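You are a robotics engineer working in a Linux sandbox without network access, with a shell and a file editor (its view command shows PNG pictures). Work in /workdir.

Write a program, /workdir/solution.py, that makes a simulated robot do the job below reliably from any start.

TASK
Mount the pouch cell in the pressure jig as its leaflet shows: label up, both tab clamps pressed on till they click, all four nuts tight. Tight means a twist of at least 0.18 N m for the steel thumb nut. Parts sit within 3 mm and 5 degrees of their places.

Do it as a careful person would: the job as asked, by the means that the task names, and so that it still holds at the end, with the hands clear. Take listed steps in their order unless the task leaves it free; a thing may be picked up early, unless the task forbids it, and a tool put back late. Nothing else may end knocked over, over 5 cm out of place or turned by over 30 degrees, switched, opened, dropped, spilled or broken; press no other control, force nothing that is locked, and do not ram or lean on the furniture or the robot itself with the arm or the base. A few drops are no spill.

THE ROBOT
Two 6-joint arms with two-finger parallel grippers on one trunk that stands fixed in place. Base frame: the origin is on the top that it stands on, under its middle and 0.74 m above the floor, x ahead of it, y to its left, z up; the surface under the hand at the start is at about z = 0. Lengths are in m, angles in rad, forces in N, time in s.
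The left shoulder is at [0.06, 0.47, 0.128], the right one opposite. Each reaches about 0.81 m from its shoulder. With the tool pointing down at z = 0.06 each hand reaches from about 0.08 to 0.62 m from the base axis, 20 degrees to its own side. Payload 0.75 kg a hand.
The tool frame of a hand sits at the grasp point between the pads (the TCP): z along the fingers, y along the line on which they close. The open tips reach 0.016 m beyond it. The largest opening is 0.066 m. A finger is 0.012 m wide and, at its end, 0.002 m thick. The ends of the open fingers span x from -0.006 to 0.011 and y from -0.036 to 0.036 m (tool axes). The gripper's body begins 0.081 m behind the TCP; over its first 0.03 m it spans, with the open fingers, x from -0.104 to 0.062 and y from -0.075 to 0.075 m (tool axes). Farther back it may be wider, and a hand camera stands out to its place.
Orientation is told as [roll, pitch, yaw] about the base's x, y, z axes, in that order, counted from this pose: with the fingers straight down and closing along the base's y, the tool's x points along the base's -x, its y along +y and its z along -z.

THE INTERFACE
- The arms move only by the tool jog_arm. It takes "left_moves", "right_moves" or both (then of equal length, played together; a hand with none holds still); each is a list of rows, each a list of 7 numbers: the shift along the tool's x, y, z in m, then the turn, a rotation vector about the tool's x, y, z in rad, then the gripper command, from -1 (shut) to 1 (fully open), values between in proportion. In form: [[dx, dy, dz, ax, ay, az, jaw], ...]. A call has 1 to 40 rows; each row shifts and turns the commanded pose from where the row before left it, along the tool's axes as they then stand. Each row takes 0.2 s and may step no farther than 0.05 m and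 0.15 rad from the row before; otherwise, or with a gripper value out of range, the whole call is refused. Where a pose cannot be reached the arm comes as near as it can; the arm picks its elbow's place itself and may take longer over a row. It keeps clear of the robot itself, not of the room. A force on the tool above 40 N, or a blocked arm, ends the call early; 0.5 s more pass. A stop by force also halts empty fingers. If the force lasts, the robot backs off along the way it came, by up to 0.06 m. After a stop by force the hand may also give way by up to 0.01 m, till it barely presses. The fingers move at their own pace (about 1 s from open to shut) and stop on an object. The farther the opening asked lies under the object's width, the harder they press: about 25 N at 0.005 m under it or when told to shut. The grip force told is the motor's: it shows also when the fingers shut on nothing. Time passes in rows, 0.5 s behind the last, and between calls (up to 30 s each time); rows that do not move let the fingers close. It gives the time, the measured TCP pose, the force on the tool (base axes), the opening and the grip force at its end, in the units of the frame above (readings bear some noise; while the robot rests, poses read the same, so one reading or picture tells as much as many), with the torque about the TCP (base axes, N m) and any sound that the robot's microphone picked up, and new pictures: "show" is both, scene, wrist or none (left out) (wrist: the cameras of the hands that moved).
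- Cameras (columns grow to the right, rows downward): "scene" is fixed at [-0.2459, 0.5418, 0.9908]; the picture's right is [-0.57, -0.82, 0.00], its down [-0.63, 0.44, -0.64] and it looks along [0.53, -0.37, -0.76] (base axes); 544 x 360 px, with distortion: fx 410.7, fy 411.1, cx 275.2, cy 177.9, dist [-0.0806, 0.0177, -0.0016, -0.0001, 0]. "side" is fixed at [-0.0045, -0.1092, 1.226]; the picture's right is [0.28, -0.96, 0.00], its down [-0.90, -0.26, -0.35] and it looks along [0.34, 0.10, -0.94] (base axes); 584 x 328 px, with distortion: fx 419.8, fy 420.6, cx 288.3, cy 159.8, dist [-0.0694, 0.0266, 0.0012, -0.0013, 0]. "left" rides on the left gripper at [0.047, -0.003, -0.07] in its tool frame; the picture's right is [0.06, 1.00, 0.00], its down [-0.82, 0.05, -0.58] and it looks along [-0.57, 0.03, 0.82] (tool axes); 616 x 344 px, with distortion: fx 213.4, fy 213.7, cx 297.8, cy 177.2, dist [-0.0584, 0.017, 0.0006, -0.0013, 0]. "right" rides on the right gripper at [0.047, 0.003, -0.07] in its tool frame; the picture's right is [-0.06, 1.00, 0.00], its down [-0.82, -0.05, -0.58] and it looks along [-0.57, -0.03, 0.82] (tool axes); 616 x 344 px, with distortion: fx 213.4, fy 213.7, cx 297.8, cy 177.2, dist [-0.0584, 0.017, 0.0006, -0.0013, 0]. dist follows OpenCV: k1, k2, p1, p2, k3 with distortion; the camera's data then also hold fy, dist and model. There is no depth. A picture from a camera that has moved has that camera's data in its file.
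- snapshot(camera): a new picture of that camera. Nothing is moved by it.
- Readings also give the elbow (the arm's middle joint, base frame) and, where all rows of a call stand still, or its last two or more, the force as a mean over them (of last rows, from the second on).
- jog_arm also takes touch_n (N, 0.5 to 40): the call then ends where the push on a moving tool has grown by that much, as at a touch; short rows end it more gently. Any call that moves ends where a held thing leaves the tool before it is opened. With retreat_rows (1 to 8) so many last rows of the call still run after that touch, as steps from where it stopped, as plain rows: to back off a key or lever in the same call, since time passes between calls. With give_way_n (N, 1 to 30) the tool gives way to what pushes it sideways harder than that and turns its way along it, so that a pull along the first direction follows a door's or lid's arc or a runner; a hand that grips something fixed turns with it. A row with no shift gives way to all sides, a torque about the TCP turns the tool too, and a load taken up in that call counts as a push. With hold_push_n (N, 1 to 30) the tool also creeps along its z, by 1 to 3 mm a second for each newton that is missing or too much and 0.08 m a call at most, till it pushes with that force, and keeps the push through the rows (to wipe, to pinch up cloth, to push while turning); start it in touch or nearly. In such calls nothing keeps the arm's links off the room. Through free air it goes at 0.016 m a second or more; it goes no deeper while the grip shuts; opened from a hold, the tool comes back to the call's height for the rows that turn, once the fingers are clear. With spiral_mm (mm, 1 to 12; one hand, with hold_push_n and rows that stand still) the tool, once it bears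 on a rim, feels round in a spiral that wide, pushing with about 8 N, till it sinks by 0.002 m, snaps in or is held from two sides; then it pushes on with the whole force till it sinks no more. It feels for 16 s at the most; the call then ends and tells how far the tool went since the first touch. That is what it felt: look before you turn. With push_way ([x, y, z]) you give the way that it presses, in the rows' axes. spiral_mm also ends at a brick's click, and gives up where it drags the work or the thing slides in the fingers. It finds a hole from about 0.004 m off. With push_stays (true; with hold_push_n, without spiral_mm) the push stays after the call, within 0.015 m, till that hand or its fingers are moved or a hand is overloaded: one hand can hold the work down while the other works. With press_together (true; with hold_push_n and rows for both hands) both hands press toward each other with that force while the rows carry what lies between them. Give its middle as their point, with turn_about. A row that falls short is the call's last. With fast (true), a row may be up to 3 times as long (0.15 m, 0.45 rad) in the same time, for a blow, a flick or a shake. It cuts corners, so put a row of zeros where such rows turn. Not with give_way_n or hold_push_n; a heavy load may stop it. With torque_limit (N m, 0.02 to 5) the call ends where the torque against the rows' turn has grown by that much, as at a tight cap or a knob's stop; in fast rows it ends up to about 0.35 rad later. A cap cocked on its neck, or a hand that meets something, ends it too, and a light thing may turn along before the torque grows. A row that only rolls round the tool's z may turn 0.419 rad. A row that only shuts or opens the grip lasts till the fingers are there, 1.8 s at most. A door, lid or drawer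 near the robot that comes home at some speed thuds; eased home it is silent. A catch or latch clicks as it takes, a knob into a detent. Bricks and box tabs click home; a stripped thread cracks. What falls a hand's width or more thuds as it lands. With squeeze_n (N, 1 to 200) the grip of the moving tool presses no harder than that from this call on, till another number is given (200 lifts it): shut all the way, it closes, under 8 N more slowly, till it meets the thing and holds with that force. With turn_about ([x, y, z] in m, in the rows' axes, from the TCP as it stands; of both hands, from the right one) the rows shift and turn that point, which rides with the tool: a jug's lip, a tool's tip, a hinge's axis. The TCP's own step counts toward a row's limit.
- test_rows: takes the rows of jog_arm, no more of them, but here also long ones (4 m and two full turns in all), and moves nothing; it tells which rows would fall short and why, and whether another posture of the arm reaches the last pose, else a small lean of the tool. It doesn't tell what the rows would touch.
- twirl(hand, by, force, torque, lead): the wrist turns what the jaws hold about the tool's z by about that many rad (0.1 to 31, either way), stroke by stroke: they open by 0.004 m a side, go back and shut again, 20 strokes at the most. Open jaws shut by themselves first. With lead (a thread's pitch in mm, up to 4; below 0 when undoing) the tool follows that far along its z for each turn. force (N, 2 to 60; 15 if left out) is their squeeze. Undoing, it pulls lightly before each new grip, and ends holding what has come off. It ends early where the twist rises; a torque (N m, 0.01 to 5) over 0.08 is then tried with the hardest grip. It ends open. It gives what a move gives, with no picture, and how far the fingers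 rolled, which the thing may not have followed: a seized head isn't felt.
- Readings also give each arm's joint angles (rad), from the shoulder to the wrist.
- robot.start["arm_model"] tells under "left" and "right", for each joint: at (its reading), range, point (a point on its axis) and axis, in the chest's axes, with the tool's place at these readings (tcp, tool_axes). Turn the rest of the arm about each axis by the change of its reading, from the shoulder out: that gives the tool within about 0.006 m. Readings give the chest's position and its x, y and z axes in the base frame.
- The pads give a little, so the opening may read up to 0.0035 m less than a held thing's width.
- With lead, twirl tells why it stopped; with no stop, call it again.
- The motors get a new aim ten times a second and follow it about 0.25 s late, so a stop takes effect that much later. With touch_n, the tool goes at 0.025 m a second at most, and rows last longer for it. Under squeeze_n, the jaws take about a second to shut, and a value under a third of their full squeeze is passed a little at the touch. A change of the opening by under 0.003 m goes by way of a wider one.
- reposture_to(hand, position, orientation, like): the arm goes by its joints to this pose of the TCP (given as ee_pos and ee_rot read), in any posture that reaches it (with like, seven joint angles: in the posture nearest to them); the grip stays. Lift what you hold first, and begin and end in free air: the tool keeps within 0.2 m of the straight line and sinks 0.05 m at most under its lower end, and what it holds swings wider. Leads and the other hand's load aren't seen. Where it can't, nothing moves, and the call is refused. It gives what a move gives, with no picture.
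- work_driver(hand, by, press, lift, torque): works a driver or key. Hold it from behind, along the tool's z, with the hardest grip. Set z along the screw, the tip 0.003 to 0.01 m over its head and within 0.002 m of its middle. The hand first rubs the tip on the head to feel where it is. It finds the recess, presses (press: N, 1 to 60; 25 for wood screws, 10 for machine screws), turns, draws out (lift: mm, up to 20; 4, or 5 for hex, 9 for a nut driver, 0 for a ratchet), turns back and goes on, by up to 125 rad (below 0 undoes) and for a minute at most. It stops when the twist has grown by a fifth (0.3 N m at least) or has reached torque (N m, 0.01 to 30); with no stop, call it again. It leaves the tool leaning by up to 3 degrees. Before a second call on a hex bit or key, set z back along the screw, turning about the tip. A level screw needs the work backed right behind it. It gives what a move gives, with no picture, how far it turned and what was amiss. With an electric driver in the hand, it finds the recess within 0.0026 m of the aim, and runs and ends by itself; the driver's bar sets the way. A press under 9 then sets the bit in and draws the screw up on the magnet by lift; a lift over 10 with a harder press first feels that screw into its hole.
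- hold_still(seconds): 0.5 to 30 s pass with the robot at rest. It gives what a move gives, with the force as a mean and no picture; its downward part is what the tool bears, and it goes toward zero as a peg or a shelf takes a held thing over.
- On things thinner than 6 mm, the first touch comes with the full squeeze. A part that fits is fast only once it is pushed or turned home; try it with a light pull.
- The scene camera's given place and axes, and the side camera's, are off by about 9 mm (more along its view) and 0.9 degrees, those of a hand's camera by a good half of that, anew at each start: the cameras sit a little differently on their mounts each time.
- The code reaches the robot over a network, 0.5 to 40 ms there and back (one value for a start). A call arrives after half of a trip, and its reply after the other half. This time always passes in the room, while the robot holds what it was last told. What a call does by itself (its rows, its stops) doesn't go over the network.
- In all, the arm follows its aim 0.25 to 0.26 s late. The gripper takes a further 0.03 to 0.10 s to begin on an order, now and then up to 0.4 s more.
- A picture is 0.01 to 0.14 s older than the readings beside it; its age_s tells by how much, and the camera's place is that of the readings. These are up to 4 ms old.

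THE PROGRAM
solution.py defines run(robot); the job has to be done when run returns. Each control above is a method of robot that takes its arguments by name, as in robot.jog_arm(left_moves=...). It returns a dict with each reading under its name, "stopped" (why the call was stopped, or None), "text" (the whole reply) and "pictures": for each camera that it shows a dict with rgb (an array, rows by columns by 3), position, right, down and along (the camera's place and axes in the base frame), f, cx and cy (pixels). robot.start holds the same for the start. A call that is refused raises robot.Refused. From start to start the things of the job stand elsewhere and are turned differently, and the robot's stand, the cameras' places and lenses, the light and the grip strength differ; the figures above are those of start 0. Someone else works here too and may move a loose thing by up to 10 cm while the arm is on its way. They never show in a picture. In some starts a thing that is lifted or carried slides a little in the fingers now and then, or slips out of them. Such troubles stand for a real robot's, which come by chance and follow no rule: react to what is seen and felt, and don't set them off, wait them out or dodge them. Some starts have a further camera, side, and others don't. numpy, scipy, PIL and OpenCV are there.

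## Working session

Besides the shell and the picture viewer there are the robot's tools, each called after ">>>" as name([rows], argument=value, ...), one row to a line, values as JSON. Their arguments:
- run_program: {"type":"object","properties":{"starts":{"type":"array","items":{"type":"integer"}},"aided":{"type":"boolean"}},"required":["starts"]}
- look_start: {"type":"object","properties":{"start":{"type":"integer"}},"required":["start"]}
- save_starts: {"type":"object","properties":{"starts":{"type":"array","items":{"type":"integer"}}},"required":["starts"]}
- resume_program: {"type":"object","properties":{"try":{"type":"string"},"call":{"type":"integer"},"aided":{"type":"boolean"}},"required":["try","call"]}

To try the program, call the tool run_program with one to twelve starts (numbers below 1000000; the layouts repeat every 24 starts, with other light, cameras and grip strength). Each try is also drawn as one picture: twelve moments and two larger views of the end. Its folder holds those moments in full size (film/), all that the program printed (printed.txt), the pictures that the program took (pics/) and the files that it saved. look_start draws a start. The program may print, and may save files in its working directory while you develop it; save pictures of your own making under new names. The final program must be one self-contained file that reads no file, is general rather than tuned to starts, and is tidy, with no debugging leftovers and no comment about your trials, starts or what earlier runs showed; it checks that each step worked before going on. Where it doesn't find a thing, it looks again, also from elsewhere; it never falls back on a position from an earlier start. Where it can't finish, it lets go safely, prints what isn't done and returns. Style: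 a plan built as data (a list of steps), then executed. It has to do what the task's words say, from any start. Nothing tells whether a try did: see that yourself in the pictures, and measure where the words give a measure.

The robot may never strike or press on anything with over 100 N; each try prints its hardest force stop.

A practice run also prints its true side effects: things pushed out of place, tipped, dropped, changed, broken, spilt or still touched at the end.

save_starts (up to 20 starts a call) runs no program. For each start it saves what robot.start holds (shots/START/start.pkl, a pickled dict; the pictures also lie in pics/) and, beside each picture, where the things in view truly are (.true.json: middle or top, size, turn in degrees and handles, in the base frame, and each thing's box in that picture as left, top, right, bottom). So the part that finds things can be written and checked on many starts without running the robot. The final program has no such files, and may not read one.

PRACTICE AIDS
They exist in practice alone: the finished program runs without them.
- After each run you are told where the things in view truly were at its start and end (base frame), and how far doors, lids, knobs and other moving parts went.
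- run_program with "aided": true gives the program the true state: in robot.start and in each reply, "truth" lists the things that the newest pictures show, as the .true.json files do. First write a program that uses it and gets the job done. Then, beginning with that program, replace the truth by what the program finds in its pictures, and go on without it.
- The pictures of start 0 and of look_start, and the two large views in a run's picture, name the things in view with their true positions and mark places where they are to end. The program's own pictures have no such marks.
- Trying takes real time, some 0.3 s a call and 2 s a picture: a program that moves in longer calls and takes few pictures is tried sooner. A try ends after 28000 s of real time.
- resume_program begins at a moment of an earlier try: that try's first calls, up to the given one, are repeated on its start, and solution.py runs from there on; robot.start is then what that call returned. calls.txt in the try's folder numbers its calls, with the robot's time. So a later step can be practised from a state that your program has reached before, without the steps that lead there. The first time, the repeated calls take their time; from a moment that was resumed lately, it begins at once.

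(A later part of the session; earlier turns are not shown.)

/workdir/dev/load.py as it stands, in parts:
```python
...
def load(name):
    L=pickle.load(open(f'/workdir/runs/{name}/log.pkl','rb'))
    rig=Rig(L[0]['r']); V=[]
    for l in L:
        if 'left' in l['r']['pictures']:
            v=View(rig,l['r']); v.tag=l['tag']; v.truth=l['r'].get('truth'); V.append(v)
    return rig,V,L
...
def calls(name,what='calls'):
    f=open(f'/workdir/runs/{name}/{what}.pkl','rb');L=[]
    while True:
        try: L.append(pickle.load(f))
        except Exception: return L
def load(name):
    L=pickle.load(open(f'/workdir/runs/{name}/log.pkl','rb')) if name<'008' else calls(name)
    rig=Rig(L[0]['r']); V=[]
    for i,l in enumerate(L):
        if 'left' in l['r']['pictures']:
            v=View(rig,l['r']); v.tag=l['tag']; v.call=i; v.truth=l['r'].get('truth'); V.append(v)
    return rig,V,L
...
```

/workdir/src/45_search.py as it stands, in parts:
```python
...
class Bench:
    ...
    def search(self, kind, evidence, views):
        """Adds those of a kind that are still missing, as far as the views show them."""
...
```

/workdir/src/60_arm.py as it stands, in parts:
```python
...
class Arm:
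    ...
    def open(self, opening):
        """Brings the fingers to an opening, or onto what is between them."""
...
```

```bash
cd /workdir; cat dev/tq.py; cat dev/off.py; cat dev/rec.py; ./lg 035_start94 | grep -v "^ *$" | cut -c1-170 | sed -n 1,80p
```

```text
from load import *
import re
L=calls(sys.argv[1]);np.set_printoptions(precision=3)
for i in range(int(sys.argv[2]),min(len(L),int(sys.argv[3]))):
    if L[i]['name']=='snapshot':continue
    r=L[i]['r'];t=[l for l in r['text'].split('\n') if not re.match(r'(left_|right_|chest|t:|left joints allow)',l)]
    R=np.array(L[i]['kw'].get('left_moves',[[0]*7]))
    print(i,L[i]['name'][:3],len(R),R[:,:3].sum(0).round(4)*1e3,(np.array(r['left_ee_pos'])*1e3).round(),np.delete(r['left_joint angles'],2),' '.join(t)[:int(sys.argv[4]) if len(sys.argv)>4 else 300])
from load import *
import load as _l
KN={k.name:k for k in KINDS+[MAT]}
_l.log=print;_l.SHOW=lambda *a:None;_l.NCALL=[0]
NAMES={'jig base':(JIG,(0,-22.5,33.5)),'silicone pad':(PAD,(0,0,4)),'pouch cell':(CELL,(0,-18,5)),'pressure plate':(PRESSURE_PLATE,(0,0,13.5)),'black top plate':(TOP_PLATE,(0,0,15)),'blue spring':(SPRING,(0,0,15)),'steel thumb nut':(NUT,(0,0,7)),'red tab clamp':(RED_CLAMP,(0,0,4.5)),'black tab clamp':(BLACK_CLAMP,(0,0,4.5))}
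def scene(n,call):
    """rig, bench (last state before call), calls"""
    c=max(c for f in glob.glob(f'/workdir/runs/{n}/state*.pkl') if (c:=int(f.split('state')[1][:-4]))<=call)
    D=pickle.load(open(f'/workdir/runs/{n}/state{c}.pkl','rb'));L=calls(n);rig=Rig(L[0]['r']);rig.adopt(D['errors']);rig.stand=D['stand'];rig.gains=D['gains']
    B=Bench(Body(MAT,D['bodies'][0][1]),rig.kinematics.shoulder);B.bodies+=[Body(KN[a],P,sc,se) for a,P,sc,se in D['bodies'][2:]];return rig,B,L
def views(rig,L,a,b):
    V=[]
    for i in range(a,min(b+1,len(L))):
        if L[i]['name']=='snapshot': v=View(rig,L[i]['r']);v.call=i;v.truth=L[i]['r'].get('truth');V.append(v)
    return V
def desc(b): return '%s %s up %s s%.2f'%(b.kind.name,b.middle/MM,np.round(b.pose[2,:3],2).tolist(),b.score)
def tr(v,key): return [(t['centre'],t['yaw'],t['tilt']) for t in v.truth or [] if key in t['name']]


# ---- DEV recorder
import pickle, time, traceback
np.set_printoptions(precision=1, suppress=True, linewidth=200)
LOG = []; TAG = ['']; OUT = open('log.txt', 'w'); PK = open('calls.pkl', 'wb'); NCALL=[0]
def log(*a): print(*a, file=OUT, flush=True)
class Rec:
    def __init__(s, robot):
        s._r = robot; s.start = robot.start; s.Refused = robot.Refused; s.last = robot.start
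        if robot.start['t']>1:
            o=pickle.load(open('/workdir/runs/'+RES.split('/')[0]+'/calls.pkl','rb'))['r'];s.start={**robot.start,'pictures':o['pictures'],'arm_model':o['arm_model']}
        pickle.dump(dict(tag='start', name='start', kw={}, r=s.start), PK)
    def __getattr__(s, name):
        def call(**kw):
            r = getattr(s._r, name)(**kw); NCALL[0]+=1
            if 'left_ee_pos' in r: s.last = r
            if name=='snapshot': LASTT[0]=r.get('truth')
            pickle.dump(dict(tag=TAG[0], name=name, kw=kw, r={**s.last, **r}), PK); PK.flush()
            return r
        return call
GL=[];SH=[];SHF=open('shown.pkl','wb')
def SHOW(views,*bodies):
    for v in views: pickle.dump((NCALL[0],TAG[0],cv2.imencode('.jpg',v.rgb,[1,97])[1],v.q,v.opening,[(b.kind.name,b.pose.copy()) for b in bodies]),SHF);SHF.flush()
def dump(f):
    pickle.dump(dict(GL=GL,SH=SH,errors=f.rig.errors,stand=f.rig.stand,gains=f.rig.gains),open('dbg.pkl','wb'))
def state(f,left=0):
    pickle.dump(dict(left=left,total=len(build_plan()),catches=f.arm.catches,strength=f.arm.strength,errors=f.rig.errors,stand=f.rig.stand,gains=f.rig.gains,aim=f.arm.aim,jaws=f.arm.jaws,bias=f.arm.bias,bodies=[(b.kind.name,b.pose,b.score,b.seat) for b in f.bench.bodies]),open('state%d.pkl'%NCALL[0],'wb'))
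def restore(f,path):
    D=pickle.load(open('/workdir/runs/'+path,'rb'));KN={k.name:k for k in KINDS};f.rig.adopt(D['errors']);f.rig.stand=D['stand'];f.rig.gains=D['gains'];f.arm.aim=D['aim'];f.arm.jaws=D['jaws'];f.arm.bias=D['bias'];f.arm.catches=D.get('catches',CATCH);f.arm.strength=D.get('strength',25)
    f.bench=Bench(Body(MAT,D['bodies'][0][1]),f.rig.kinematics.shoulder);f.bench.bodies+=[Body(KN[a],P,sc,se) for a,P,sc,se in D['bodies'][2:]]
CATCH=2;FIT=[];RES='033_start82/state43.pkl';LASTT=[None]
def TRUTH(f,b):
    T=LASTT[0] or [];T=[t for t in T if 'nut' in t['name'] and length(t['centre']-b.middle)<.03]+[t for t in T if t['name']=='jig base']
    return [(round(t['centre'][0]*1e3),round(t['centre'][1]*1e3),round(t['centre'][2]*1e3),t['yaw']) for t in T]
def BEGIN(f,steps):
    FIT.append(f)
    if f.arm.robot.start['t']>1:
        NCALL[0]=int(RES.split('state')[1][:-4]);restore(f,RES);D=pickle.load(open('/workdir/runs/'+RES,'rb'));steps=steps[min(D.get('total',24)-D['left'],len(steps)-1):]
    DONE(f,steps);return steps
def DONE(f,steps):
    if f.bench: state(f,len(steps))
    if steps: TAG[0]=steps[0].words
    log('==',steps[0].words if steps else 'ALL DONE',NCALL,f.arm.robot.last['t'],time.strftime('%H:%M'))
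def AFTER(f): pass
_run=run
def run(robot):
    try: _run(Rec(robot));AFTER(FIT[0])
    except Exception: log('CRASH',traceback.format_exc())
    dump(FIT[0])
== look the table over [0] 0.0 02:03
pouch cell []
  jig [-0.1 -0.3 -1.3] [-1.   0.3  0.1] 0.45 0.45 0.53
== lay in the lower pad [43] 72.8 02:10
 inspect silicone pad [185.2 343.5   7.9] moved [-0.1 -0.1 -0.1] lean 5 score 0.52 [49]
 plan None (2.4, 8)
  confirm [-0.1 -0.1 -0. ] 0.00
TROUBLE lay in the lower pad the silicone pad is no longer where it was [51] ['lay_in', 'bring', 'fetch', 'take', 'confirm']
  jig [-0.  0. -0.] [ 0.   0.1 -0.1] 0.52 0.52 0.53
 inspect silicone pad [183.3 342.3   9.6] moved [-1.9 -1.1  1.7] lean 0 score 0.00 [67]
 inspect silicone pad [276.6 347.6  10.6] moved [ 0.1  0.1 -0.3] lean 0 score 0.48 [116]
 plan 0.1 None
  confirm [-0.   0.1  0.3] 0.50
  confirm [ 0.1  0.2 -0.1] 0.60
   settle 0.8 [-0.3  0.1 -0.4] bias [-0.3 -0.3 -0.6]
  closed 48.8 32.7N
  hold [ 0.1 -0.2  0.1] [ 0.3 -0.1 -0.1] 0.59/0.59 n1 open 48.8 [126]
  hold [ 0.  -0.2 -0.2] [ 0.2  0.  -0.1] 0.64/0.64 n1 open 48.8 [128]
  bare 0.38
  jig [-0.  -0.1 -0. ] [ 0.   0.1 -1.2] 0.59 0.59 0.59
  hold [-0.  -0.  -0.2] [-0.4  0.   0.1] 0.66/0.66 n1 open 48.8 [130]
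   settle 0.8 [ 0.2 -0.2 -0. ] bias [-0.2  0.3 -1. ]
   laid 18.2 [-0.1 -0.3  2.1] [-0.5 -0.1  0.3] [1.9, -2.3, -1.1]
  jig [0.1 0.3 0. ] [ 0.  -0.   0.1] 0.55 0.55 0.55
 VERIFY 1 [-0.2  1.  -0.3] [-1.8  0.5 -0.3] 0.50 [138]
== lay in the cell, label up [138] 204.5 02:13
 inspect pouch cell [197.8 449.5  10.6] moved [ 0.1  0.5 -0.3] lean 0 score 0.22 [144]
 plan None (3.2, 20)
  confirm [0.9 0.8 0.1] 0.24
  confirm [0.  0.2 0.2] 0.22
   settle 0.7 [-0.1  0.   0.6] bias [-1.1  1.6 -1.2]
  closed 49.2 32.4N
  hold [-1.   0.3  0.3] [-5.5 -2.4  2. ] 0.31/0.31 n20 open 49.1 [153]
  hold [ 0.6 -0.   0.7] [ 0.  -0.3 -0.7] 0.33/0.33 n20 open 48.8 [155]
 inspect pouch cell [269.5 471.8  11.4] moved [ 0.8 -0.3 -4.3] lean 1 score 0.41 [167]
 plan 1.6 None
  confirm [-0.1  0.2  0. ] 0.40
  confirm [-0.4  0.2 -0. ] 0.40
   settle 0.7 [-0.4 -0.1  0. ] bias [-0.1  0.2 -0.9]
  closed 48.9 32.3N
  hold [ 0.5 -0.2  0.1] [ 0.5 -1.6 -0.6] 0.44/0.44 n20 open 48.9 [176]
  hold [-0.8 -0.1 -0.4] [-0.6 -1.3  0.4] 0.41/0.41 n20 open 48.9 [178]
  bare 0.38
  jig [ 0.2 -0.3 -0. ] [ 0. -0.  0.] 0.41 0.41 0.41
  hold [-0.6 -0.2  0.5] [-0.2  2.6  0.9] 0.43/0.43 n20 open 48.9 [180]
   settle 0.7 [-0.2 -0.1 -0.3] bias [ 0.2 -0.4 -0.7]
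   laid 8.8 [1.  1.1 3.5] [-0.8 -0.8  0.5] [-2.1, 0.5, -0.8]
  jig [0.1 0.9 0. ] [-0.   0.  -0.1] 0.33 0.33 0.33
 VERIFY 1 [-0.5  0.7  2.5] [ 5.6 -1.2  0.2] 0.30 [187]
  jig [ 0.  -0.5 -0.9] [-0.8 -0.1 -0. ] 0.38 0.38 0.42
 VERIFY 3 [-0.5  1.2  2.5] [ 3.9 -0.3  0.5] 0.33 [193]
   pressed [ 1.  -0.6  2. ] [-0.2, 1.3, 8.0]
  jig [0. 0. 0.] [-0.  0. -0.] 0.44 0.44 0.44
 VERIFY 1 [-1.   0.1 -1.5] [-1.1  0.2 -0.2] 0.40 [201]
== press on the red clamp [201] 292.2 02:15
 inspect red tab clamp [408.3 346.1  20.9] moved [0.  0.2 0.5] lean 23 score 0.38 [207]
 plan 0.7 None
  confirm [-0.2 -0.2  0.1] 0.59
  confirm [-0.2 -0.1  0. ] 0.63
   settle 0.9 [-0.2  0.7 -0.2] bias [-1.  -0.8 -3.1]
  closed 18.1 25.9N
  hold [ 0.4  0.7 -0.8] [ 0.  -1.6 -0.6] 0.57/0.57 n1 open 18.1 [218]
  hold [ 0.7  0.3 -0.2] [ 0.8 -2.2  0.1] 0.52/0.52 n20 open 18.1 [220]
  bare 0.40
  jig [-0.2  0.4  0. ] [-0.  -0.   0.2] 0.33 0.33 0.33
  hold [ 0.6 -0.9  0.7] [-1.7 -2.2  0. ] 0.47/0.47 n20 open 18.1 [222]
   settle 0.8 [ 0.5 -0.3  0.8] bias [-1.2 -0.9 -1.6]
   enter [0. 0.] [ 0.7 -1.3  5.1] [-3.3, 5.8, 7.5]
  hold [-0.8  0.5 -0.3] [ 0.9  2.3 -1.7] 0.55/0.55 n20 open 18.1 [227]
  bare 0.34
  jig [ 0.5 -0.1 -0. ] [ 0.   0.  -0.5] 0.26 0.26 0.26
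   settle 0.9 [0.8 0.1 0.9] bias [-1.6 -0.8 -2.9]
   enter [0. 0.] [-0.6  0.7 -0.5] [0.4, -1.0, -0.4]
   HEARD ['snap'] [232]
   clip [ 0.   0.5 -0.2] [0.0, 0.7, 7.0]
  jig [-0.9 -0.3 -0. ] [-0.  -0.   0.5] 0.32 0.32 0.32
 VERIFY 1 [-0.1 -0.6  0.4] [ 2.4 -0.1  1.3] 0.47 [236]
== press on the black clamp [236] 343.9 02:16
 inspect black tab clamp [140.1  13.8  14. ] moved [-0.  -0.1  0.2] lean 25 score 0.41 [242]
 plan None (0.4, 0)
```

```bash
cd /workdir; cat src/25_parts.py; sed -n 1,175p src/20_shapes.py | sed -n 95,175p
```

```text
@functools.cache
def fingers(opening_mm):
    """Both fingers in the tool frame."""
    pieces = []
    for side in (-1, 1):
        tip, root = (side * (opening_mm / 2 + np.array(y)) for y in ((0, 1.2), (4.8, 25)))
        pieces += [block("black", (-20, 19.3), root, (-38, 15.5), top=((-1, 9), tip)),
                   block("black", (-26, 21), root, (-49, -38), top=((-20, 19.3), root)),
                   block("black", (-26, 27), root, (-80, -52))]
    return Shape(*pieces)


@functools.cache
def hand(opening_mm):
    """The fingers with their rail, the camera, the bracket opposite it and the motor."""
    hulls = [block("black", span(0, 25), side * (opening_mm / 2 + np.array([3, 25])), (-48, 15.5),
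                   top=((-2, 9.5), side * (opening_mm / 2 + np.array([0, 1.5])))) for side in (-1, 1)]
    return Shape(*hulls, *fingers(opening_mm).pieces[2::3], block("black", span(0, 29), span(0, 75), (-111, -78)),
                 block("black", (28, 63), span(0, 12), (-111, -64)),
                 block("black", (-108, -28), span(0, 23), (-115, -84), top=((-83, -28), span(0, 23))),
                 block("black", (-110, 45), span(0, 40), (-150, -111)), barrel("black", (0, 0), 45, (-240, -150)))


POSTS = [(-50, -30), (50, 30), (50, -30), (-50, 30)]
POST_HEIGHT = 83
MAT_TOP = 6 * MM
MAT_HALF = np.array([165, 290]) * MM
FOOT_HALF = 106 * MM        # of the eight-sided plate on which the arm stands; it is about as high as the mat
PINCH_DEPTH = 11.5 * MM
FINGERTIP = np.array([4, 0, 15.5]) * MM
WORK_AREA = (0.0, -0.18), (0.68, 0.56)


def robot_shape(shoulder):
    """The foot of the arm and the camera pole."""
    return Shape(barrel("black", shoulder[:2] / MM, 100, (0, 5)), barrel("black", shoulder[:2] / MM, 58, (0, 180)),
                 barrel("black", (0, 0), 52, (0, 40)), barrel("black", (0, 0), 36, (0, 250)))


def mat_shape():
    return Shape(block("mat", span(0, 164.6), span(0, 289.6), (0, 6)),
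                 *[block("black", span(100, 20), span(y, 16), (6, 16)) for y in (235, -220)],
                 *[barrel("steel", (-125, y), 3, (6, 21)) for y in (-110, -160, -210, -260)])


def jig_shape():
    pieces = [block("metal", span(0, 64.8), (-89.8, 44.8), (-12.5, 0)),
              block("metal", span(0, 12), (31, 39), (0, 22)), block("metal", span(0, 6), (-39, -31), (0, 22))]
    for x, y in POSTS:
        pieces += [barrel("steel", (x, y), 3.85, (0, POST_HEIGHT - 0.4)),
                   block("metal", np.sign(x) * np.array([26, 33]), np.sign(y) * np.array([17.5, 26.5]), (0, 22))]
    for side, colour in ((1, "red"), (-1, "black")):
        pieces += [block(colour, span(16 * side, 8.85), (-69.2, -50.5), (0, 11)),
                   block(colour, span(16 * side, 8.85), (-81, -69.2), (0, 14)),
                   block("brass", span(16 * side, 7.1), (-68.3, -50.8), (11, 12.2)),
                   patch(colour, span(44 * side, 5.4), span(-70, 1.1), 0)]
    return Shape(*pieces)


def cell_shape():
    pieces = [block("metal", span(0, 24.8), span(0, 29.7), (0.8, 9.5)),
              patch("white", span(0, 22), (-10, 26), 10), patch("amber", span(0, 22), (-26, -10), 10)]
    for side, colour in ((1, "metal"), (-1, "copper")):
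        pieces += [patch(colour, span(16 * side, 4.4), (-66, -36), 4.7),
                   patch("amber", span(16 * side, 5.4), (-36, -30.5), 5)]
    return Shape(*pieces)


def plate_shape(colour, knob, height):
    return Shape(block(colour, span(0, 61.9), span(0, 41.9), (0.3, 8)), barrel(knob, (0, 0), 11, (8, height - 0.4)),
                 *[disc("hole", post, 4.55, 8) for post in POSTS])


def clamp_shape(colour):
    marks = [patch("white", span(0, 4.2), span(-2.8, 0.9), 18)]
    if colour == "red":
        marks.append(patch("white", span(0, 0.9), span(-2.8, 4.2), 18))
    return Shape(block(colour, span(0, 9.1), span(0, 13), (0.5, 17.5)),
                 block("brass", span(0, 5), (-8, -5), (-9, 0.5)), *marks)


def spring_shape():
    return Shape(barrel("blue", (0, 0), 7.8, (0.3, 29.7)), *[disc("hole", (0, 0), 4.5, z) for z in (0, 30)])


def post_tip_shape():
    return Shape(barrel("steel", (0, 0), 3.85, (72, POST_HEIGHT - 0.4)))


def nut_shape():
    """A knurled head on a narrow collar."""
    return Shape(barrel("mirror", (0, 0), 13.9, (3.8, 13.7)), barrel("mirror", (0, 0), 8.5, (0.1, 3.8)),
                 disc("metal", (0, 0), 13.7, 14), disc("metal", (0, 0), 13.7, 3.6),
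                 *[disc("hole", (0, 0), 4.15, z) for z in (0, 14)])


@dataclass
class Pinch:
    """Where the fingers close on a part, in mm."""
    point: tuple
    axis: int               # the part's axis along which they close; None for any way across something round
    width: float
    ahead: float = 3.5      # where the point comes on the tool's x axis
    mounts: bool = True     # whether the part can be mounted when held so


@dataclass(eq=False)
class Kind:
    name: str
    count: int
    shape: Shape
    period: float               # the turn about its z axis after which it is the same again; 0 if round
    pinches: tuple = ()
    ways: tuple = ((0, 0),)     # the ways it can lie, the handiest first, as (axis, degrees) from upright
    foot: float = 0.0           # how far its lowest edge is above what it stands on
    flips: bool = False         # whether it is the same upside down
    dip: float = 0.0            # it is brought to its seat tipped by this angle about its x axis

    @functools.cache
    def lying(self, axis, degrees):
        """Its pose when it lies tipped so on the origin."""
        tipped = about(axis, degrees * DEG)
        skin = self.shape.skin @ tipped.T
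        return frame([*-(skin.min(0) + skin.max(0))[:2] / 2, self.foot - skin[:, 2].min()], tipped)

    def rests(self):
        """Poses on the origin for each way to lie and to be turned."""
        for axis, degrees in self.ways:
            pose = self.lying(axis, degrees)
            period = 2 * np.pi if degrees % 180 else self.period
            count = int(period * length(carry(pose, self.shape.skin)[:, :2]).max() / (8 * MM)) + 1
            for yaw in np.arange(count) * period / count:
                yield turned(yaw) @ pose

    def righted(self, pose):
        """The same pose; for a round kind, told with its x axis level and, if it flips, its z axis upward."""
        if self.period:
            return pose
        axis = pose[:3, 2] * (-1 if self.flips and pose[2, 2] < 0 else 1)
        level = unit(np.cross(axis + 1e-9, UP))
        return (frame(carry(pose, self.shape.middle), np.c_[level, np.cross(axis, level), axis])
                @ frame(-self.shape.middle))

    def spins(self):
        """The turns about its z axis that leave it the same."""
        return [turned(yaw) for yaw in np.arange(0, 6.28, self.period or 15 * DEG)]


CLAMP_PINCHES = (Pinch((0, -3, 10), 0, 18.5), Pinch((0, 3, 10), 0, 18.5), Pinch((0, 0, 10), 1, 26.5),
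                 Pinch((0, 5, 9), 2, 18), Pinch((0, -6, 4.5), 2, 27))
CLAMP_WAYS = ((0, -25), (0, 90), (0, -90), (1, 90), (1, -90), (0, 180))
SIDE_PINCHES = (*[Pinch((0, y, 5.5), 0, 50, mounts=False) for y in (-17, 17)],
                *[Pinch((x, 0, 5.5), 1, 60, mounts=False) for x in (-13, 0, 13)])
KNOB_PINCHES = (Pinch((0, 0, 15), None, 22),)
NUT_PINCH = Pinch((0, 0, 7), None, 28, ahead=3)
MAT = Kind("kit mat", 1, mat_shape(), 2 * np.pi)
JIG = Kind("jig base", 1, jig_shape(), 2 * np.pi, foot=3.5 * MM)
TOP_PLATE = Kind("top plate", 1, plate_shape("black", "yellow", 30), np.pi, KNOB_PINCHES)
PRESSURE_PLATE = Kind("pressure plate", 1, plate_shape("metal", "metal", 27), np.pi, KNOB_PINCHES)
# The cell is let go with its thin tabs dipped toward the terminals, so that they come down gently.
CELL = Kind("pouch cell", 1, cell_shape(), 2 * np.pi, (Pinch((0, 0, 7.7), 0, 50, ahead=0.8), *SIDE_PINCHES),
            dip=5 * DEG)
PAD = Kind("silicone pad", 2, Shape(block("orange", span(0, 24.9), span(0, 29.9), (0.4, 7.7))), np.pi,
           (Pinch((0, 0, 6), 0, 50, ahead=0.8), *SIDE_PINCHES))
RED_CLAMP = Kind("red tab clamp", 1, clamp_shape("red"), 2 * np.pi, CLAMP_PINCHES, CLAMP_WAYS)
BLACK_CLAMP = Kind("black tab clamp", 1, clamp_shape("black"), 2 * np.pi, CLAMP_PINCHES, CLAMP_WAYS)
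SPRING = Kind("spring", 4, spring_shape(), 0, (Pinch((0, 0, 15), None, 16), Pinch((0, 0, 15), 2, 30)),
              ((0, 0), (0, 90)), flips=True)
NUT = Kind("thumb nut", 4, nut_shape(), 0, (NUT_PINCH, Pinch((0, 0, 7), 2, 14)), ((0, 0), (0, 33), (0, 90), (0, 180)))
KINDS = [JIG, TOP_PLATE, PRESSURE_PLATE, CELL, PAD, RED_CLAMP, SPRING, BLACK_CLAMP, NUT]
    """An upright cylinder from its middle, radius and range of height in mm."""
    rim = spokes(4 * int(3.1 + radius / 2.5))
    bottom, top, radius = MM * np.r_[centre, z[0]], MM * np.r_[centre, z[1]], MM * radius
    lid = radius * (0.3 * spokes(4) if colour == "hole" else np.vstack([0.5 * spokes(5), 0.75 * rim[::2]]))
    if z[1] == z[0]:
        return Piece(colour, np.zeros((0, 4)), top + radius * rim, np.cross(UP, rim),
                     np.array([(UP, -UP)] * len(rim)), np.zeros(len(rim)), top + lid)
    axis = bottom + fractions(length(top - bottom), 3 * MM) * (top - bottom)
    ring = radius * spokes(12)
    return Piece(colour, face_planes(bottom + ring, top + ring),
                 np.vstack([bottom + radius * rim, top + radius * rim, axis, axis]),
                 np.vstack([np.cross(UP, rim)] * 2 + [UP] * 2 * len(axis)),
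                 np.array([(side, end) for end in (-UP, UP) for side in rim] + [(UP, -UP)] * 2 * len(axis)),
                 np.repeat([0, radius, -radius], [2 * len(rim), len(axis), len(axis)]),
                 np.vstack([bottom + lid, top + lid, (axis[::2, None] + ring).reshape(-1, 3)]))


def patch(colour, x, y, z):
    return block(colour, x, y, (z, z))


def disc(colour, centre, radius, z):
    return barrel(colour, centre, radius, (z, z))


def span(middle, half):
    return middle - half, middle + half


class Shape:
    """Pieces joined to one rigid thing."""

    def __init__(self, *pieces):
        self.pieces = pieces
        for name in ("planes", "points", "tangents", "flanks", "radii"):
            setattr(self, name, np.concatenate([getattr(piece, name) for piece in pieces]))
        counts = [len(piece.points) for piece in pieces]
        self.middles = np.repeat([piece.points.mean(0) for piece in pieces], counts, axis=0)
        self.paints = np.repeat(np.float32([COLOURS[piece.colour] for piece in pieces]), counts, axis=0)
        self.firsts = np.cumsum([0] + [len(piece.planes) for piece in pieces if len(piece.planes)])[:-1]
        spots = [piece.spots[~painted_over(piece.spots, pieces[i + 1:])] for i, piece in enumerate(pieces)]
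        colours = np.repeat([piece.colour for piece in pieces], [len(group) for group in spots])
        self.spots, self.colours = np.vstack(spots)[colours != "mirror"], colours[colours != "mirror"]
        self.skin = np.vstack([self.points[self.radii == 0], *spots])
        self.middle = pieces[0].points.mean(0)
        self.top = self.skin[:, 2].max() * UP
        self.size = length(self.skin).max()

    def heights(self, points):
        return (points @ self.planes[:, :3].T + self.planes[:, 3]).astype(np.float32)

    def distance(self, points):
        """About how far points lie outside the shape."""
        return np.maximum.reduceat(self.heights(points), self.firsts, axis=1).min(1)

    def hides(self, points, eye):
        """Whether the shape stands between each point and the eye."""
        here, there = self.heights(points) + np.float32(0.1 * MM), self.heights(eye)
        crossing = here / (here - there + np.float32(1e-12))
        enters = np.where(here > 0, np.where(there > 0, np.float32(2), crossing), 0)
        leaves = np.where((here <= 0) & (there > 0), crossing, 1)
        return (np.maximum.reduceat(enters, self.firsts, axis=1)
                < np.minimum.reduceat(leaves, self.firsts, axis=1)).any(1)

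    def outline(self, eye):
        """The edge points, with those of cylinders where the eye sees their sides."""
        toward = (eye - self.points) * [1, 1, 0]
        sine = np.clip(np.abs(self.radii) / np.maximum(length(toward), 1e-6), 0, 1)[:, None]
        toward = unit(toward)
        return (self.points + np.abs(self.radii)[:, None] * sine * toward
                + self.radii[:, None] * np.sqrt(1 - sine ** 2) * toward[:, [1, 0, 2]] * [-1, 1, 0])


def painted_over(spots, later_pieces):
    """Which spots lie under one of the flat marks among the later pieces."""
    covered = np.zeros(len(spots), bool)
    for piece in later_pieces:
        if not len(piece.planes):
            low, high = piece.points.min(0) - 0.6 * MM, piece.points.max(0) + 0.6 * MM
            covered |= ((spots > low) & (spots < high)).all(1)
    return covered
```

```bash
cd /workdir; ./lg 035_start94 | grep -v "^ *$" | cut -c1-170 | sed -n '/upper pad/,$p' | head -70; cd dev; cat tl.py; python tq.py 035_start94 815 846 120
```

```text
== lay in the upper pad [286] 412.5 02:18
pouch cell []
silicone pad []
red tab clamp []
black tab clamp []
 rummaged [] [329]
pouch cell []
silicone pad []
red tab clamp []
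black tab clamp []
 rummaged [] [372]
pouch cell []
silicone pad []
red tab clamp []
black tab clamp []
 rummaged [] [415]
TROUBLE lay in the upper pad no loose silicone pad is in sight [415] ['lay_in', 'bring', 'fetch', 'find']
  jig [2.2 3.5 0.2] [-0.9 -0.  -3.9] 0.30 0.30 0.33
pouch cell []
silicone pad []
red tab clamp []
black tab clamp []
 rummaged [] [468]
pouch cell []
silicone pad []
red tab clamp []
black tab clamp []
 rummaged [] [511]
pouch cell []
silicone pad []
red tab clamp []
black tab clamp []
 rummaged [] [554]
TROUBLE lay in the upper pad no loose silicone pad is in sight [554] ['lay_in', 'bring', 'fetch', 'find']
  jig [ 0.   0.1 -0.3] [-0.2 -0.  -0.5] 0.31 0.31 0.31
pouch cell []
silicone pad []
red tab clamp []
black tab clamp []
 rummaged [] [607]
pouch cell []
silicone pad []
red tab clamp []
black tab clamp []
 rummaged [] [650]
pouch cell []
silicone pad []
red tab clamp []
black tab clamp []
 rummaged [] [693]
TROUBLE lay in the upper pad no loose silicone pad is in sight [693] ['lay_in', 'bring', 'fetch', 'find']
  jig [0.2 0.3 0.3] [ 0.  -0.2 -0.3] 0.35 0.35 0.35
pouch cell []
silicone pad []
red tab clamp []
black tab clamp []
 rummaged [] [746]
pouch cell []
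silicone pad []
red tab clamp []
black tab clamp []
 rummaged [] [789]
pouch cell []
silicone pad []
red tab clamp []
black tab clamp []
 rummaged [] [832]
TROUBLE lay in the upper pad no loose silicone pad is in sight [832] ['lay_in', 'bring', 'fetch', 'find']
  jig [ 1.4  4.2 -1.7] [ 1.  -1.2 -0.3] 0.01 0.01 0.01
  jig [-0.4 -0.3 -2.4] [-0.7  0.2  0.1] 0.26 0.26 0.30
from load import *
# tl.py run from to names: truth timeline (changes only)
L=calls(sys.argv[1]);last={}
for i in range(int(sys.argv[2]),min(len(L),int(sys.argv[3]))):
    if L[i]['name']!='snapshot':continue
    o=[]
    for t in L[i]['r'].get('truth') or []:
        if any(k in t['name'] for k in sys.argv[4].split(',')):
            v=(*[round(x*1e3) for x in t['centre']],round(t['yaw']));k=t['name']
            if v not in last.setdefault(k,[])[-(4 if 'spring' in k or 'nut' in k else 2 if 'pad' in k else 1):]: o.append('%s %s'%(k.replace('black ','b').replace('steel thumb ','').replace('blue ','')[:8],str(v).replace(' ','')));last[k].append(v)
    if o: print(i,L[i]['tag'][-12:],*o)
815 jog 4 [ 40.9  -5.6 -40.8] [433.  92. 177.] [ 0.791  0.564  0.92   0.002  1.55  -0.127] 
817 jog 5 [ 71.2 -77.4   2. ] [323.  68. 176.] [0.906 0.358 1.271 0.209 1.422 0.949] 
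819 jog 8 [-121.7   61.   -43.7] [370. 216. 197.] [0.668 0.115 1.532 0.037 1.452 2.546] 
821 jog 7 [-16.7  71.6  38.7] [298. 255. 172.] [ 0.747  0.148  1.621 -0.017  1.765  1.114] 
823 jog 6 [ 60.2 114.4  56.3] [213. 372. 171.] [ 0.539 -0.278  2.117  0.028  1.731  0.225] 
825 jog 8 [-100.5  -70.5 -176.4] [300. 230. 301.] [ 0.817  0.089  1.229 -0.061  2.009 -0.106] 
827 jog 12 [ -50.1 -126.6  202.2] [200. 214.  86.] [ 1.08  -0.279  2.398 -0.023  0.71  -1.82 ] 
829 jog 16 [27.3 17.6  0.2] [200. 217.  86.] [ 1.075 -0.286  2.405 -0.023  0.71   0.072] 
831 jog 8 [-0.5 -0.1  0. ] [204. 217.  85.] [ 1.07  -0.278  2.4   -0.038  0.71   1.974] 
833 jog 2 [0. 0. 0.] [204. 217.  85.] [ 1.07  -0.278  2.4   -0.038  0.709  1.974] 
834 jog 10 [  1.8 -23.9 -66.8] [206. 216. 155.] [ 1.07  -0.38   2.232 -0.033  0.981  1.963] 
835 rep 1 [0. 0. 0.] [205. 216. 155.] [ 1.07  -0.38   2.234 -0.031  0.981  1.962] 
836 jog 3 [  1.7  -5.7 -15. ] [205. 216. 166.] [ 1.07  -0.391  2.203 -0.03   1.025  1.96 ] 
837 jog 8 [ 65.4 -29.9  73.6] [204. 168.  93.] [ 1.29   0.183  1.848 -0.279  1.388  2.309] 
839 jog 8 [ 0.2  1.8 -0. ] [204. 165.  92.] [ 1.292  0.188  1.845 -0.283  1.381  0.436] 
841 jog 8 [ 2.3  0.7 -0. ] [199. 166.  91.] [ 1.302  0.188  1.85  -0.276  1.384 -1.477] 
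843 jog 13 [ 42.1 284.3 -80. ] [498. 292. 159.] [0.325 0.642 0.874 0.155 1.902 0.745] 
845 jog 6 [ 47.8 111.7  38.6] [400. 371. 149.] [0.166 0.281 1.534 0.211 1.744 0.641] 
```

```bash
cd /workdir; cat dev/ed.py; ./st 035 12 | grep -v start94 | cut -c1-200 | head -70
```

```text
import glob
def sub(f,a,b,cnt=1):
    f=glob.glob('/workdir/src/%s*'%f)[0] if len(f)<3 else f
    s=open(f).read();assert a in s,(f,a);open(f,'w').write(s.replace(a,b,cnt))
def cut(f,a,z,b):
    """replace from the start of a up to (not including) z"""
    f=glob.glob('/workdir/src/%s*'%f)[0] if len(f)<3 else f
    s=open(f).read();i=s.index(a);j=s.index(z,i+1) if z else len(s);open(f,'w').write(s[:i]+b+s[j:])
## 035_start76 == ALL DONE [1027] 1656.4 02:51
 press on the black clamp there is no way to grip the black tab clamp [138] [clip_on, bring, fetch]
## 035_start77 == ALL DONE [909] 1428.0 02:45
 screw on nut 2 the held thing left the tool [511] [screw_on, take, glide]
## 035_start78 == ALL DONE [1134] 1842.5 02:52
 press on the black clamp there is no way to grip the black tab clamp [217] [clip_on, bring, fetch]
 press on the black clamp there is no way to grip the black tab clamp [233] [clip_on, bring, fetch]
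 press on the black clamp there is no way to grip the black tab clamp [249] [clip_on, bring, fetch]
 press on the black clamp there is no way to grip the black tab clamp [265] [clip_on, bring, fetch]
 put on spring 3 the fingers do not get down round the spring [459] [thread_on, take]
## 035_start79 == ALL DONE [990] 1578.2 02:48
 press on the black clamp the black tab clamp is no longer where it was [144] [clip_on, take, confirm]
## 035_start80 == ALL DONE [894] 1414.3 02:46
   HEARD [pop] [179]
## 035_start81 == ALL DONE [950] 1495.2 02:50
## 035_start83 == ALL DONE [1003] 1579.5 02:49
 press on the black clamp the black tab clamp is no longer where it was [135] [clip_on, take, confirm]
## 035_start85 == ALL DONE [944] 1592.0 02:51
 press on the black clamp the black tab clamp is no longer where it was [166] [clip_on, take, confirm]
## 035_start87 == ALL DONE [865] 1382.3 02:45
## 035_start93 == ALL DONE [1003] 1587.8 02:49
 lay in the lower pad the silicone pad is no longer where it was [51] [lay_in, take, confirm]
 lay in the upper pad no loose silicone pad is in sight [415] [lay_in, find]
 lay in the upper pad no loose silicone pad is in sight [554] [lay_in, find]
 lay in the upper pad no loose silicone pad is in sight [693] [lay_in, find]
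 lay in the upper pad no loose silicone pad is in sight [832] [lay_in, find]
 lay in the upper pad no loose silicone pad is in sight [1013] [lay_in, find]
 lay in the upper pad no loose silicone pad is in sight [1152] [lay_in, find]
 lay in the upper pad no loose silicone pad is in sight [1291] [lay_in, find]
## 035_start95 == ALL DONE [930] 1461.2 02:46
```

```bash
cd /workdir; for s in 79 83 85; do echo "--- $s"; ./lg 035_start$s | sed -n '/== press on the black/,/== lay in the upper/p' | grep -E "inspect|plan|confirm|TROUBLE|closed|==" | cut -c1-150; done
```

```text
--- 79
== press on the black clamp [133] 206.8 02:13
 inspect black tab clamp [396.8 -88.2  14.4] moved [ 0.6 -0.3  0.1] lean 25 score 0.31 [139]
 plan None (7.2, 31)
  confirm [-0.  -0.4  0. ] 0.34
  confirm [-2.2  2.8 -0. ] 0.07
TROUBLE press on the black clamp the black tab clamp is no longer where it was [144] ['clip_on', 'bring', 'fetch', 'take', 'confirm']
 inspect black tab clamp [389.  -93.6  13.2] moved [-5.5 -8.  -1.2] lean 90 score 0.40 [160]
 plan None (1.3, 25)
  confirm [ 0.  -0.3 -0. ] 0.69
  confirm [-0.2 -0.9  0.1] 0.63
  closed 25.9 27.6N
 inspect black tab clamp [136.4  78.4  13.1] moved [ 0.4 -1.7 -2.4] lean 90 score 0.34 [182]
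 plan None (1.7, 30)
  confirm [ 1.1 -1.2 -0. ] 0.69
  confirm [ 0.6 -0.1  0.4] 0.70
  closed 18.1 20.0N
 inspect black tab clamp [140.1  80.1  14. ] moved [-0.6  0.8 -1.4] lean 25 score 0.53 [205]
 plan 0.8 None
  confirm [-0.2 -0.1  0.1] 0.65
  confirm [-0.2 -0.7  0. ] 0.79
  closed 18.0 22.6N
== lay in the upper pad [225] 353.3 02:16
--- 83
== press on the black clamp [124] 190.7 02:13
 inspect black tab clamp [480.1  24.9  20.2] moved [-0.1  0.7  0.2] lean 25 score 0.36 [130]
 plan None (5.4, 27)
  confirm [-0.1 -0.6 -0.1] 0.61
  confirm [-0.5 -0.2  0. ] 0.03
TROUBLE press on the black clamp the black tab clamp is no longer where it was [135] ['clip_on', 'bring', 'fetch', 'take', 'confirm']
 inspect black tab clamp [486.1  30.6  19. ] moved [ 6.5  6.5 -1.1] lean 90 score 0.40 [151]
 plan None (1.2, 10)
  confirm [ 0.2 -0.3 -0. ] 0.61
  confirm [ 0.2 -0.  -0.1] 0.61
  closed 26.1 29.2N
 inspect black tab clamp [411.5 334.3  19.3] moved [-0.8  0.3 -2.1] lean 90 score 0.38 [175]
 plan None (1.7, 35)
  confirm [-0.2 -0.1  0.1] 0.37
  confirm [0.2 0.1 0. ] 0.43
  closed 17.8 21.1N
 inspect black tab clamp [409.  339.8  20. ] moved [-0.4 -0.1 -2. ] lean 25 score 0.39 [197]
 plan 0.7 None
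  confirm [-0.1  0.  -0. ] 0.70
  confirm [-0.2 -0.  -0. ] 0.68
  closed 18.0 23.7N
== lay in the upper pad [217] 322.3 02:16
--- 85
== press on the black clamp [155] 247.7 02:14
 inspect black tab clamp [531.1   8.8  20.8] moved [-0.2  0.3  1.2] lean 27 score 0.48 [161]
 plan None (3.1, 37)
  confirm [ 0.  -0.3 -0. ] 0.32
  confirm [0.5 0.7 0. ] 0.21
TROUBLE press on the black clamp the black tab clamp is no longer where it was [166] ['clip_on', 'bring', 'fetch', 'take', 'confirm']
 inspect black tab clamp [531.    9.   20.2] moved [-0.7 -0.1 -0.6] lean 25 score 0.40 [182]
 plan None (3.6, 45)
  confirm [ 1.  -0.3 -0.1] 0.61
  confirm [0.7 0.6 0.1] 0.36
  closed 17.7 21.9N
 inspect black tab clamp [317.4  57.4  19.9] moved [-3.8  7.5 -7. ] lean 25 score 0.40 [206]
 plan 0.7 None
  confirm [ 0.2 -0.6  0.1] 0.55
  confirm [ 0.3 -0.5 -0.1] 0.71
  closed 17.8 21.8N
== lay in the upper pad [226] 354.1 02:17
```

```bash
cd /workdir; for s in 76 78; do echo "--- $s"; ./lg 035_start$s | sed -n '/== press on the black/,/== lay in the upper/p' | grep -E "inspect|plan|confirm|TROUBLE|closed|==|^black" | cut -c1-150; done; grep "^black" runs/035_start7[68]/log.txt | head; cd dev; python tl.py 035_start76 0 220 "black tab"; python tl.py 035_start78 0 330 "black tab"; cat pl3.py | head -30
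```

```text
--- 76
== press on the black clamp [132] 209.6 02:12
 inspect black tab clamp [507.  -99.4  13.2] moved [-0.3 -0.5  0.1] lean 90 score 0.45 [138]
 plan None None
TROUBLE press on the black clamp there is no way to grip the black tab clamp [138] ['clip_on', 'bring', 'fetch']
 inspect black tab clamp [506.6 -99.1  13.3] moved [-0.3  0.3  0.1] lean 90 score 0.44 [154]
 plan None (16.5, 50)
  confirm [ 1.  -0.6 -0.1] 0.50
  confirm [ 0.6 -0.6  0.4] 0.36
  closed 27.1 32.5N
 inspect black tab clamp [115.7 106.8   9.3] moved [ 1.  -1.9 -2.5] lean 90 score 0.34 [179]
 plan None (2.6, 10)
  confirm [-0.2 -0.4 -0. ] 0.38
  confirm [-0.  -0.5  0. ] 0.36
  closed 16.9 23.6N
 inspect black tab clamp [116.5 114.1   9.3] moved [ 1.2  0.9 -1.5] lean 90 score 0.32 [201]
 plan None (4.5, 50)
  confirm [ 1.2 -1.5  0.2] 0.55
  confirm [-0.2  0.3  0.7] 0.22
  closed 25.7 32.7N
 inspect black tab clamp [124.  110.3  14.4] moved [ 4.1  0.2 -4.8] lean 24 score 0.43 [222]
 plan 1.5 None
  confirm [-0.3  0.4  0. ] 0.56
  confirm [-0.6 -0.4 -0.1] 0.68
  closed 17.6 24.0N
== lay in the upper pad [245] 391.5 02:19
--- 78
== press on the black clamp [174] 271.3 02:15
 inspect black tab clamp [633.9 -23.8  14.1] moved [-0.7 -0.2 -0.1] lean 25 score 0.39 [217]
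 plan None None
TROUBLE press on the black clamp there is no way to grip the black tab clamp [217] ['clip_on', 'bring', 'fetch']
 inspect black tab clamp [633.8 -23.9  14.2] moved [-0.1 -0.1  0.1] lean 25 score 0.41 [233]
 plan None None
TROUBLE press on the black clamp there is no way to grip the black tab clamp [233] ['clip_on', 'bring', 'fetch']
 inspect black tab clamp [633.7 -24.   14.1] moved [-0.1 -0.1 -0.1] lean 25 score 0.38 [249]
 plan None None
TROUBLE press on the black clamp there is no way to grip the black tab clamp [249] ['clip_on', 'bring', 'fetch']
 inspect black tab clamp [633.7 -23.7  14.1] moved [-0.   0.3  0.1] lean 25 score 0.33 [265]
 plan None None
TROUBLE press on the black clamp there is no way to grip the black tab clamp [265] ['clip_on', 'bring', 'fetch']
 inspect black tab clamp [633.7 -23.9  14.3] moved [ 0.1 -0.2  0.1] lean 25 score 0.43 [281]
 plan None (6.4, 55)
  confirm [ 0.4 -0.1 -0.1] 0.53
  confirm [ 0.3 -0.4  0.3] 0.42
  closed 17.7 26.3N
 inspect black tab clamp [180.8   2.8  14.1] moved [-0.5  3.2 -5.8] lean 24 score 0.46 [304]
 plan 0.7 None
  confirm [-0.3 -0.3 -0. ] 0.63
  confirm [ 0.1 -0.5 -0.2] 0.63
  closed 18.1 23.1N
== lay in the upper pad [331] 510.5 02:20
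runs/035_start76/log.txt:black tab clamp [(array([507.2, -99. ]), 0.45)]
runs/035_start78/log.txt:black tab clamp []
runs/035_start78/log.txt:black tab clamp [(array([634.6, -23.6]), 0.32)]
3 e table over btab cla (507,-99,14,154)
167  black clamp btab cla (507,-99,49,149)
169  black clamp btab cla (119,107,56,112)
175  black clamp btab cla (120,105,10,-16)
189  black clamp btab cla (120,107,45,167)
191  black clamp btab cla (121,110,50,66)
197  black clamp btab cla (120,110,10,-44)
210  black clamp btab cla (120,109,44,-149)
212  black clamp btab cla (122,107,57,-60)
218  black clamp btab cla (122,108,10,-60)
3 e table over btab cla (633,-31,10,57)
292  black clamp btab cla (635,-33,45,41)
294  black clamp btab cla (179,-2,56,30)
300  black clamp btab cla (179,-1,10,29)
317  black clamp btab cla (179,0,44,29)
319  black clamp btab cla (224,189,81,-90)
321  black clamp btab cla (224,189,57,-90)
from off import *
rig,B,L=scene('031_start71',60);del L;jig=B.loose(JIG)[0]
def seq(b,seat):
    o=[]
    for _ in range(5):
        p=Planner(rig,B,b);g=p.choose([(jig.pose@frame(np.array(seat)*MM)@s,0) for s in b.kind.spins()],True)
        if g and g.cost<6: return o+['OK%.0f'%g.cost]
        g=p.detour()
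        if not g: return o+['NONE']
        e=p.landing(g);o.append('c%.0f w%.0f %.0f>%.0f %s'%(g.cost,g.width/MM,lean(b.pose@g.hold)/DEG,lean(e@g.hold)/DEG,e[2,:3]));b.pose=B.laid_flat(b.kind,e)
    return o
for kind,seat in ((RED_CLAMP,(16,-68.5,14)),(NUT,(50,30,82))):
    b=B.loose(kind)[0];print(seq(b,seat));spot=b.middle*[1,1,0]
    for w in kind.ways[1:]:
        for yaw in (0,1.6,3.1,4.7):
            b.pose=B.laid_flat(kind,frame(spot)@turned(yaw)@kind.lying(*w));print(w,yaw,*seq(b,seat),sep=' | ')
```

```bash
cd /workdir; ls shots | sort -n | tr '\n' ' '; ls shots/6 shots/6/pics
```

```text
0 1 2 3 4 5 6 7 8 9 10 11 12 13 14 15 16 17 18 19 20 21 22 23 shots/6:
pics
start.pkl

shots/6/pics:
000_left.json
000_left.png
000_left.true.json
000_right.json
000_right.png
000_right.true.json
000_scene.json
000_scene.png
000_scene.true.json
000_side.json
000_side.png
000_side.true.json
```

```bash
cd /workdir/dev; cat > far.py <<'E'
import pickle,glob,numpy as np,re,json
S={}
for f in sorted(glob.glob('/workdir/runs/*/calls.pkl')):
    s=int(re.search(r'start(\d+)',f)[1])
    if s in S: continue
    try:
        F=open(f,'rb');r=pickle.load(F)['r']
        if r['t']>1 or not r.get('truth'):continue
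        S[s]=r['truth']
    except Exception as e: pass
for s in range(24):
    if s not in S:
        T=[]
        for c in ('scene','side'):
            try: 
                J=json.load(open(f'/workdir/shots/{s}/pics/000_{c}.true.json'));T+=J if isinstance(J,list) else J['things']
            except Exception as e: pass
        S[s]=T
for l in range(24):
    o=[]
    for s in sorted(S):
        if s%24==l:
            t=[t for t in S[s] if t['name']=='black tab clamp']
            if t: c=np.array(t[0]['centre'])*1e3;o.append('%d:(%.0f,%.0f) r%.0f'%(s,c[0],c[1],np.hypot(c[0]-60,c[1]-470)))
            else: o.append('%d:-'%s)
    print(l,*o,sep='  ')
E
python far.py
```

```text
0  0:(535,18) r656  24:(535,18) r656  72:(535,18) r656
1  1:(335,80) r477  73:(335,80) r477
2  2:(328,81) r472  74:(328,81) r472
3  3:(406,104) r504  75:(406,104) r504
4  4:(507,-99) r724  52:(507,-99) r724  76:(507,-99) r724
5  5:(192,115) r379  53:(192,115) r379  77:(192,115) r379
6  6:(633,-31) r761  54:(633,-31) r761  78:(633,-31) r761
7  7:(397,-90) r654  31:(397,-90) r654  55:(397,-90) r654  79:(397,-90) r654
8  8:(216,-35) r529  32:(216,-35) r529  56:(216,-35) r529  80:(216,-35) r529
9  9:(208,-28) r520  33:(208,-28) r520  57:(208,-28) r520  81:(208,-28) r520
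10  10:(403,81) r519  34:(403,81) r519  82:(403,81) r519
11  11:(477,26) r609  35:(477,26) r609  59:(477,26) r609  83:(477,26) r609
12  12:(338,-74) r611  36:(338,-74) r611  84:(338,-74) r611
13  13:(527,3) r660  61:(527,3) r660  85:(527,3) r660
14  14:(520,-91) r725  86:(520,-91) r725
15  15:(294,-101) r617  39:(294,-101) r617  63:(294,-101) r617  87:(294,-101) r617
16  16:(440,-83) r671  88:(440,-83) r671
17  17:(324,-93) r622  41:(324,-93) r622  89:(324,-93) r622
18  18:(263,117) r407  42:(263,117) r407  90:(263,117) r407
19  19:(530,-42) r695  43:(530,-42) r695  91:(530,-42) r695
20  20:(397,72) r522  92:(397,72) r522
21  21:(548,-62) r722  69:(548,-62) r722  93:(548,-62) r722
22  22:(139,15) r462  70:(139,15) r462  94:(139,15) r462
23  23:(329,68) r484  47:(329,68) r484  71:(329,68) r484  95:(329,68) r484
```

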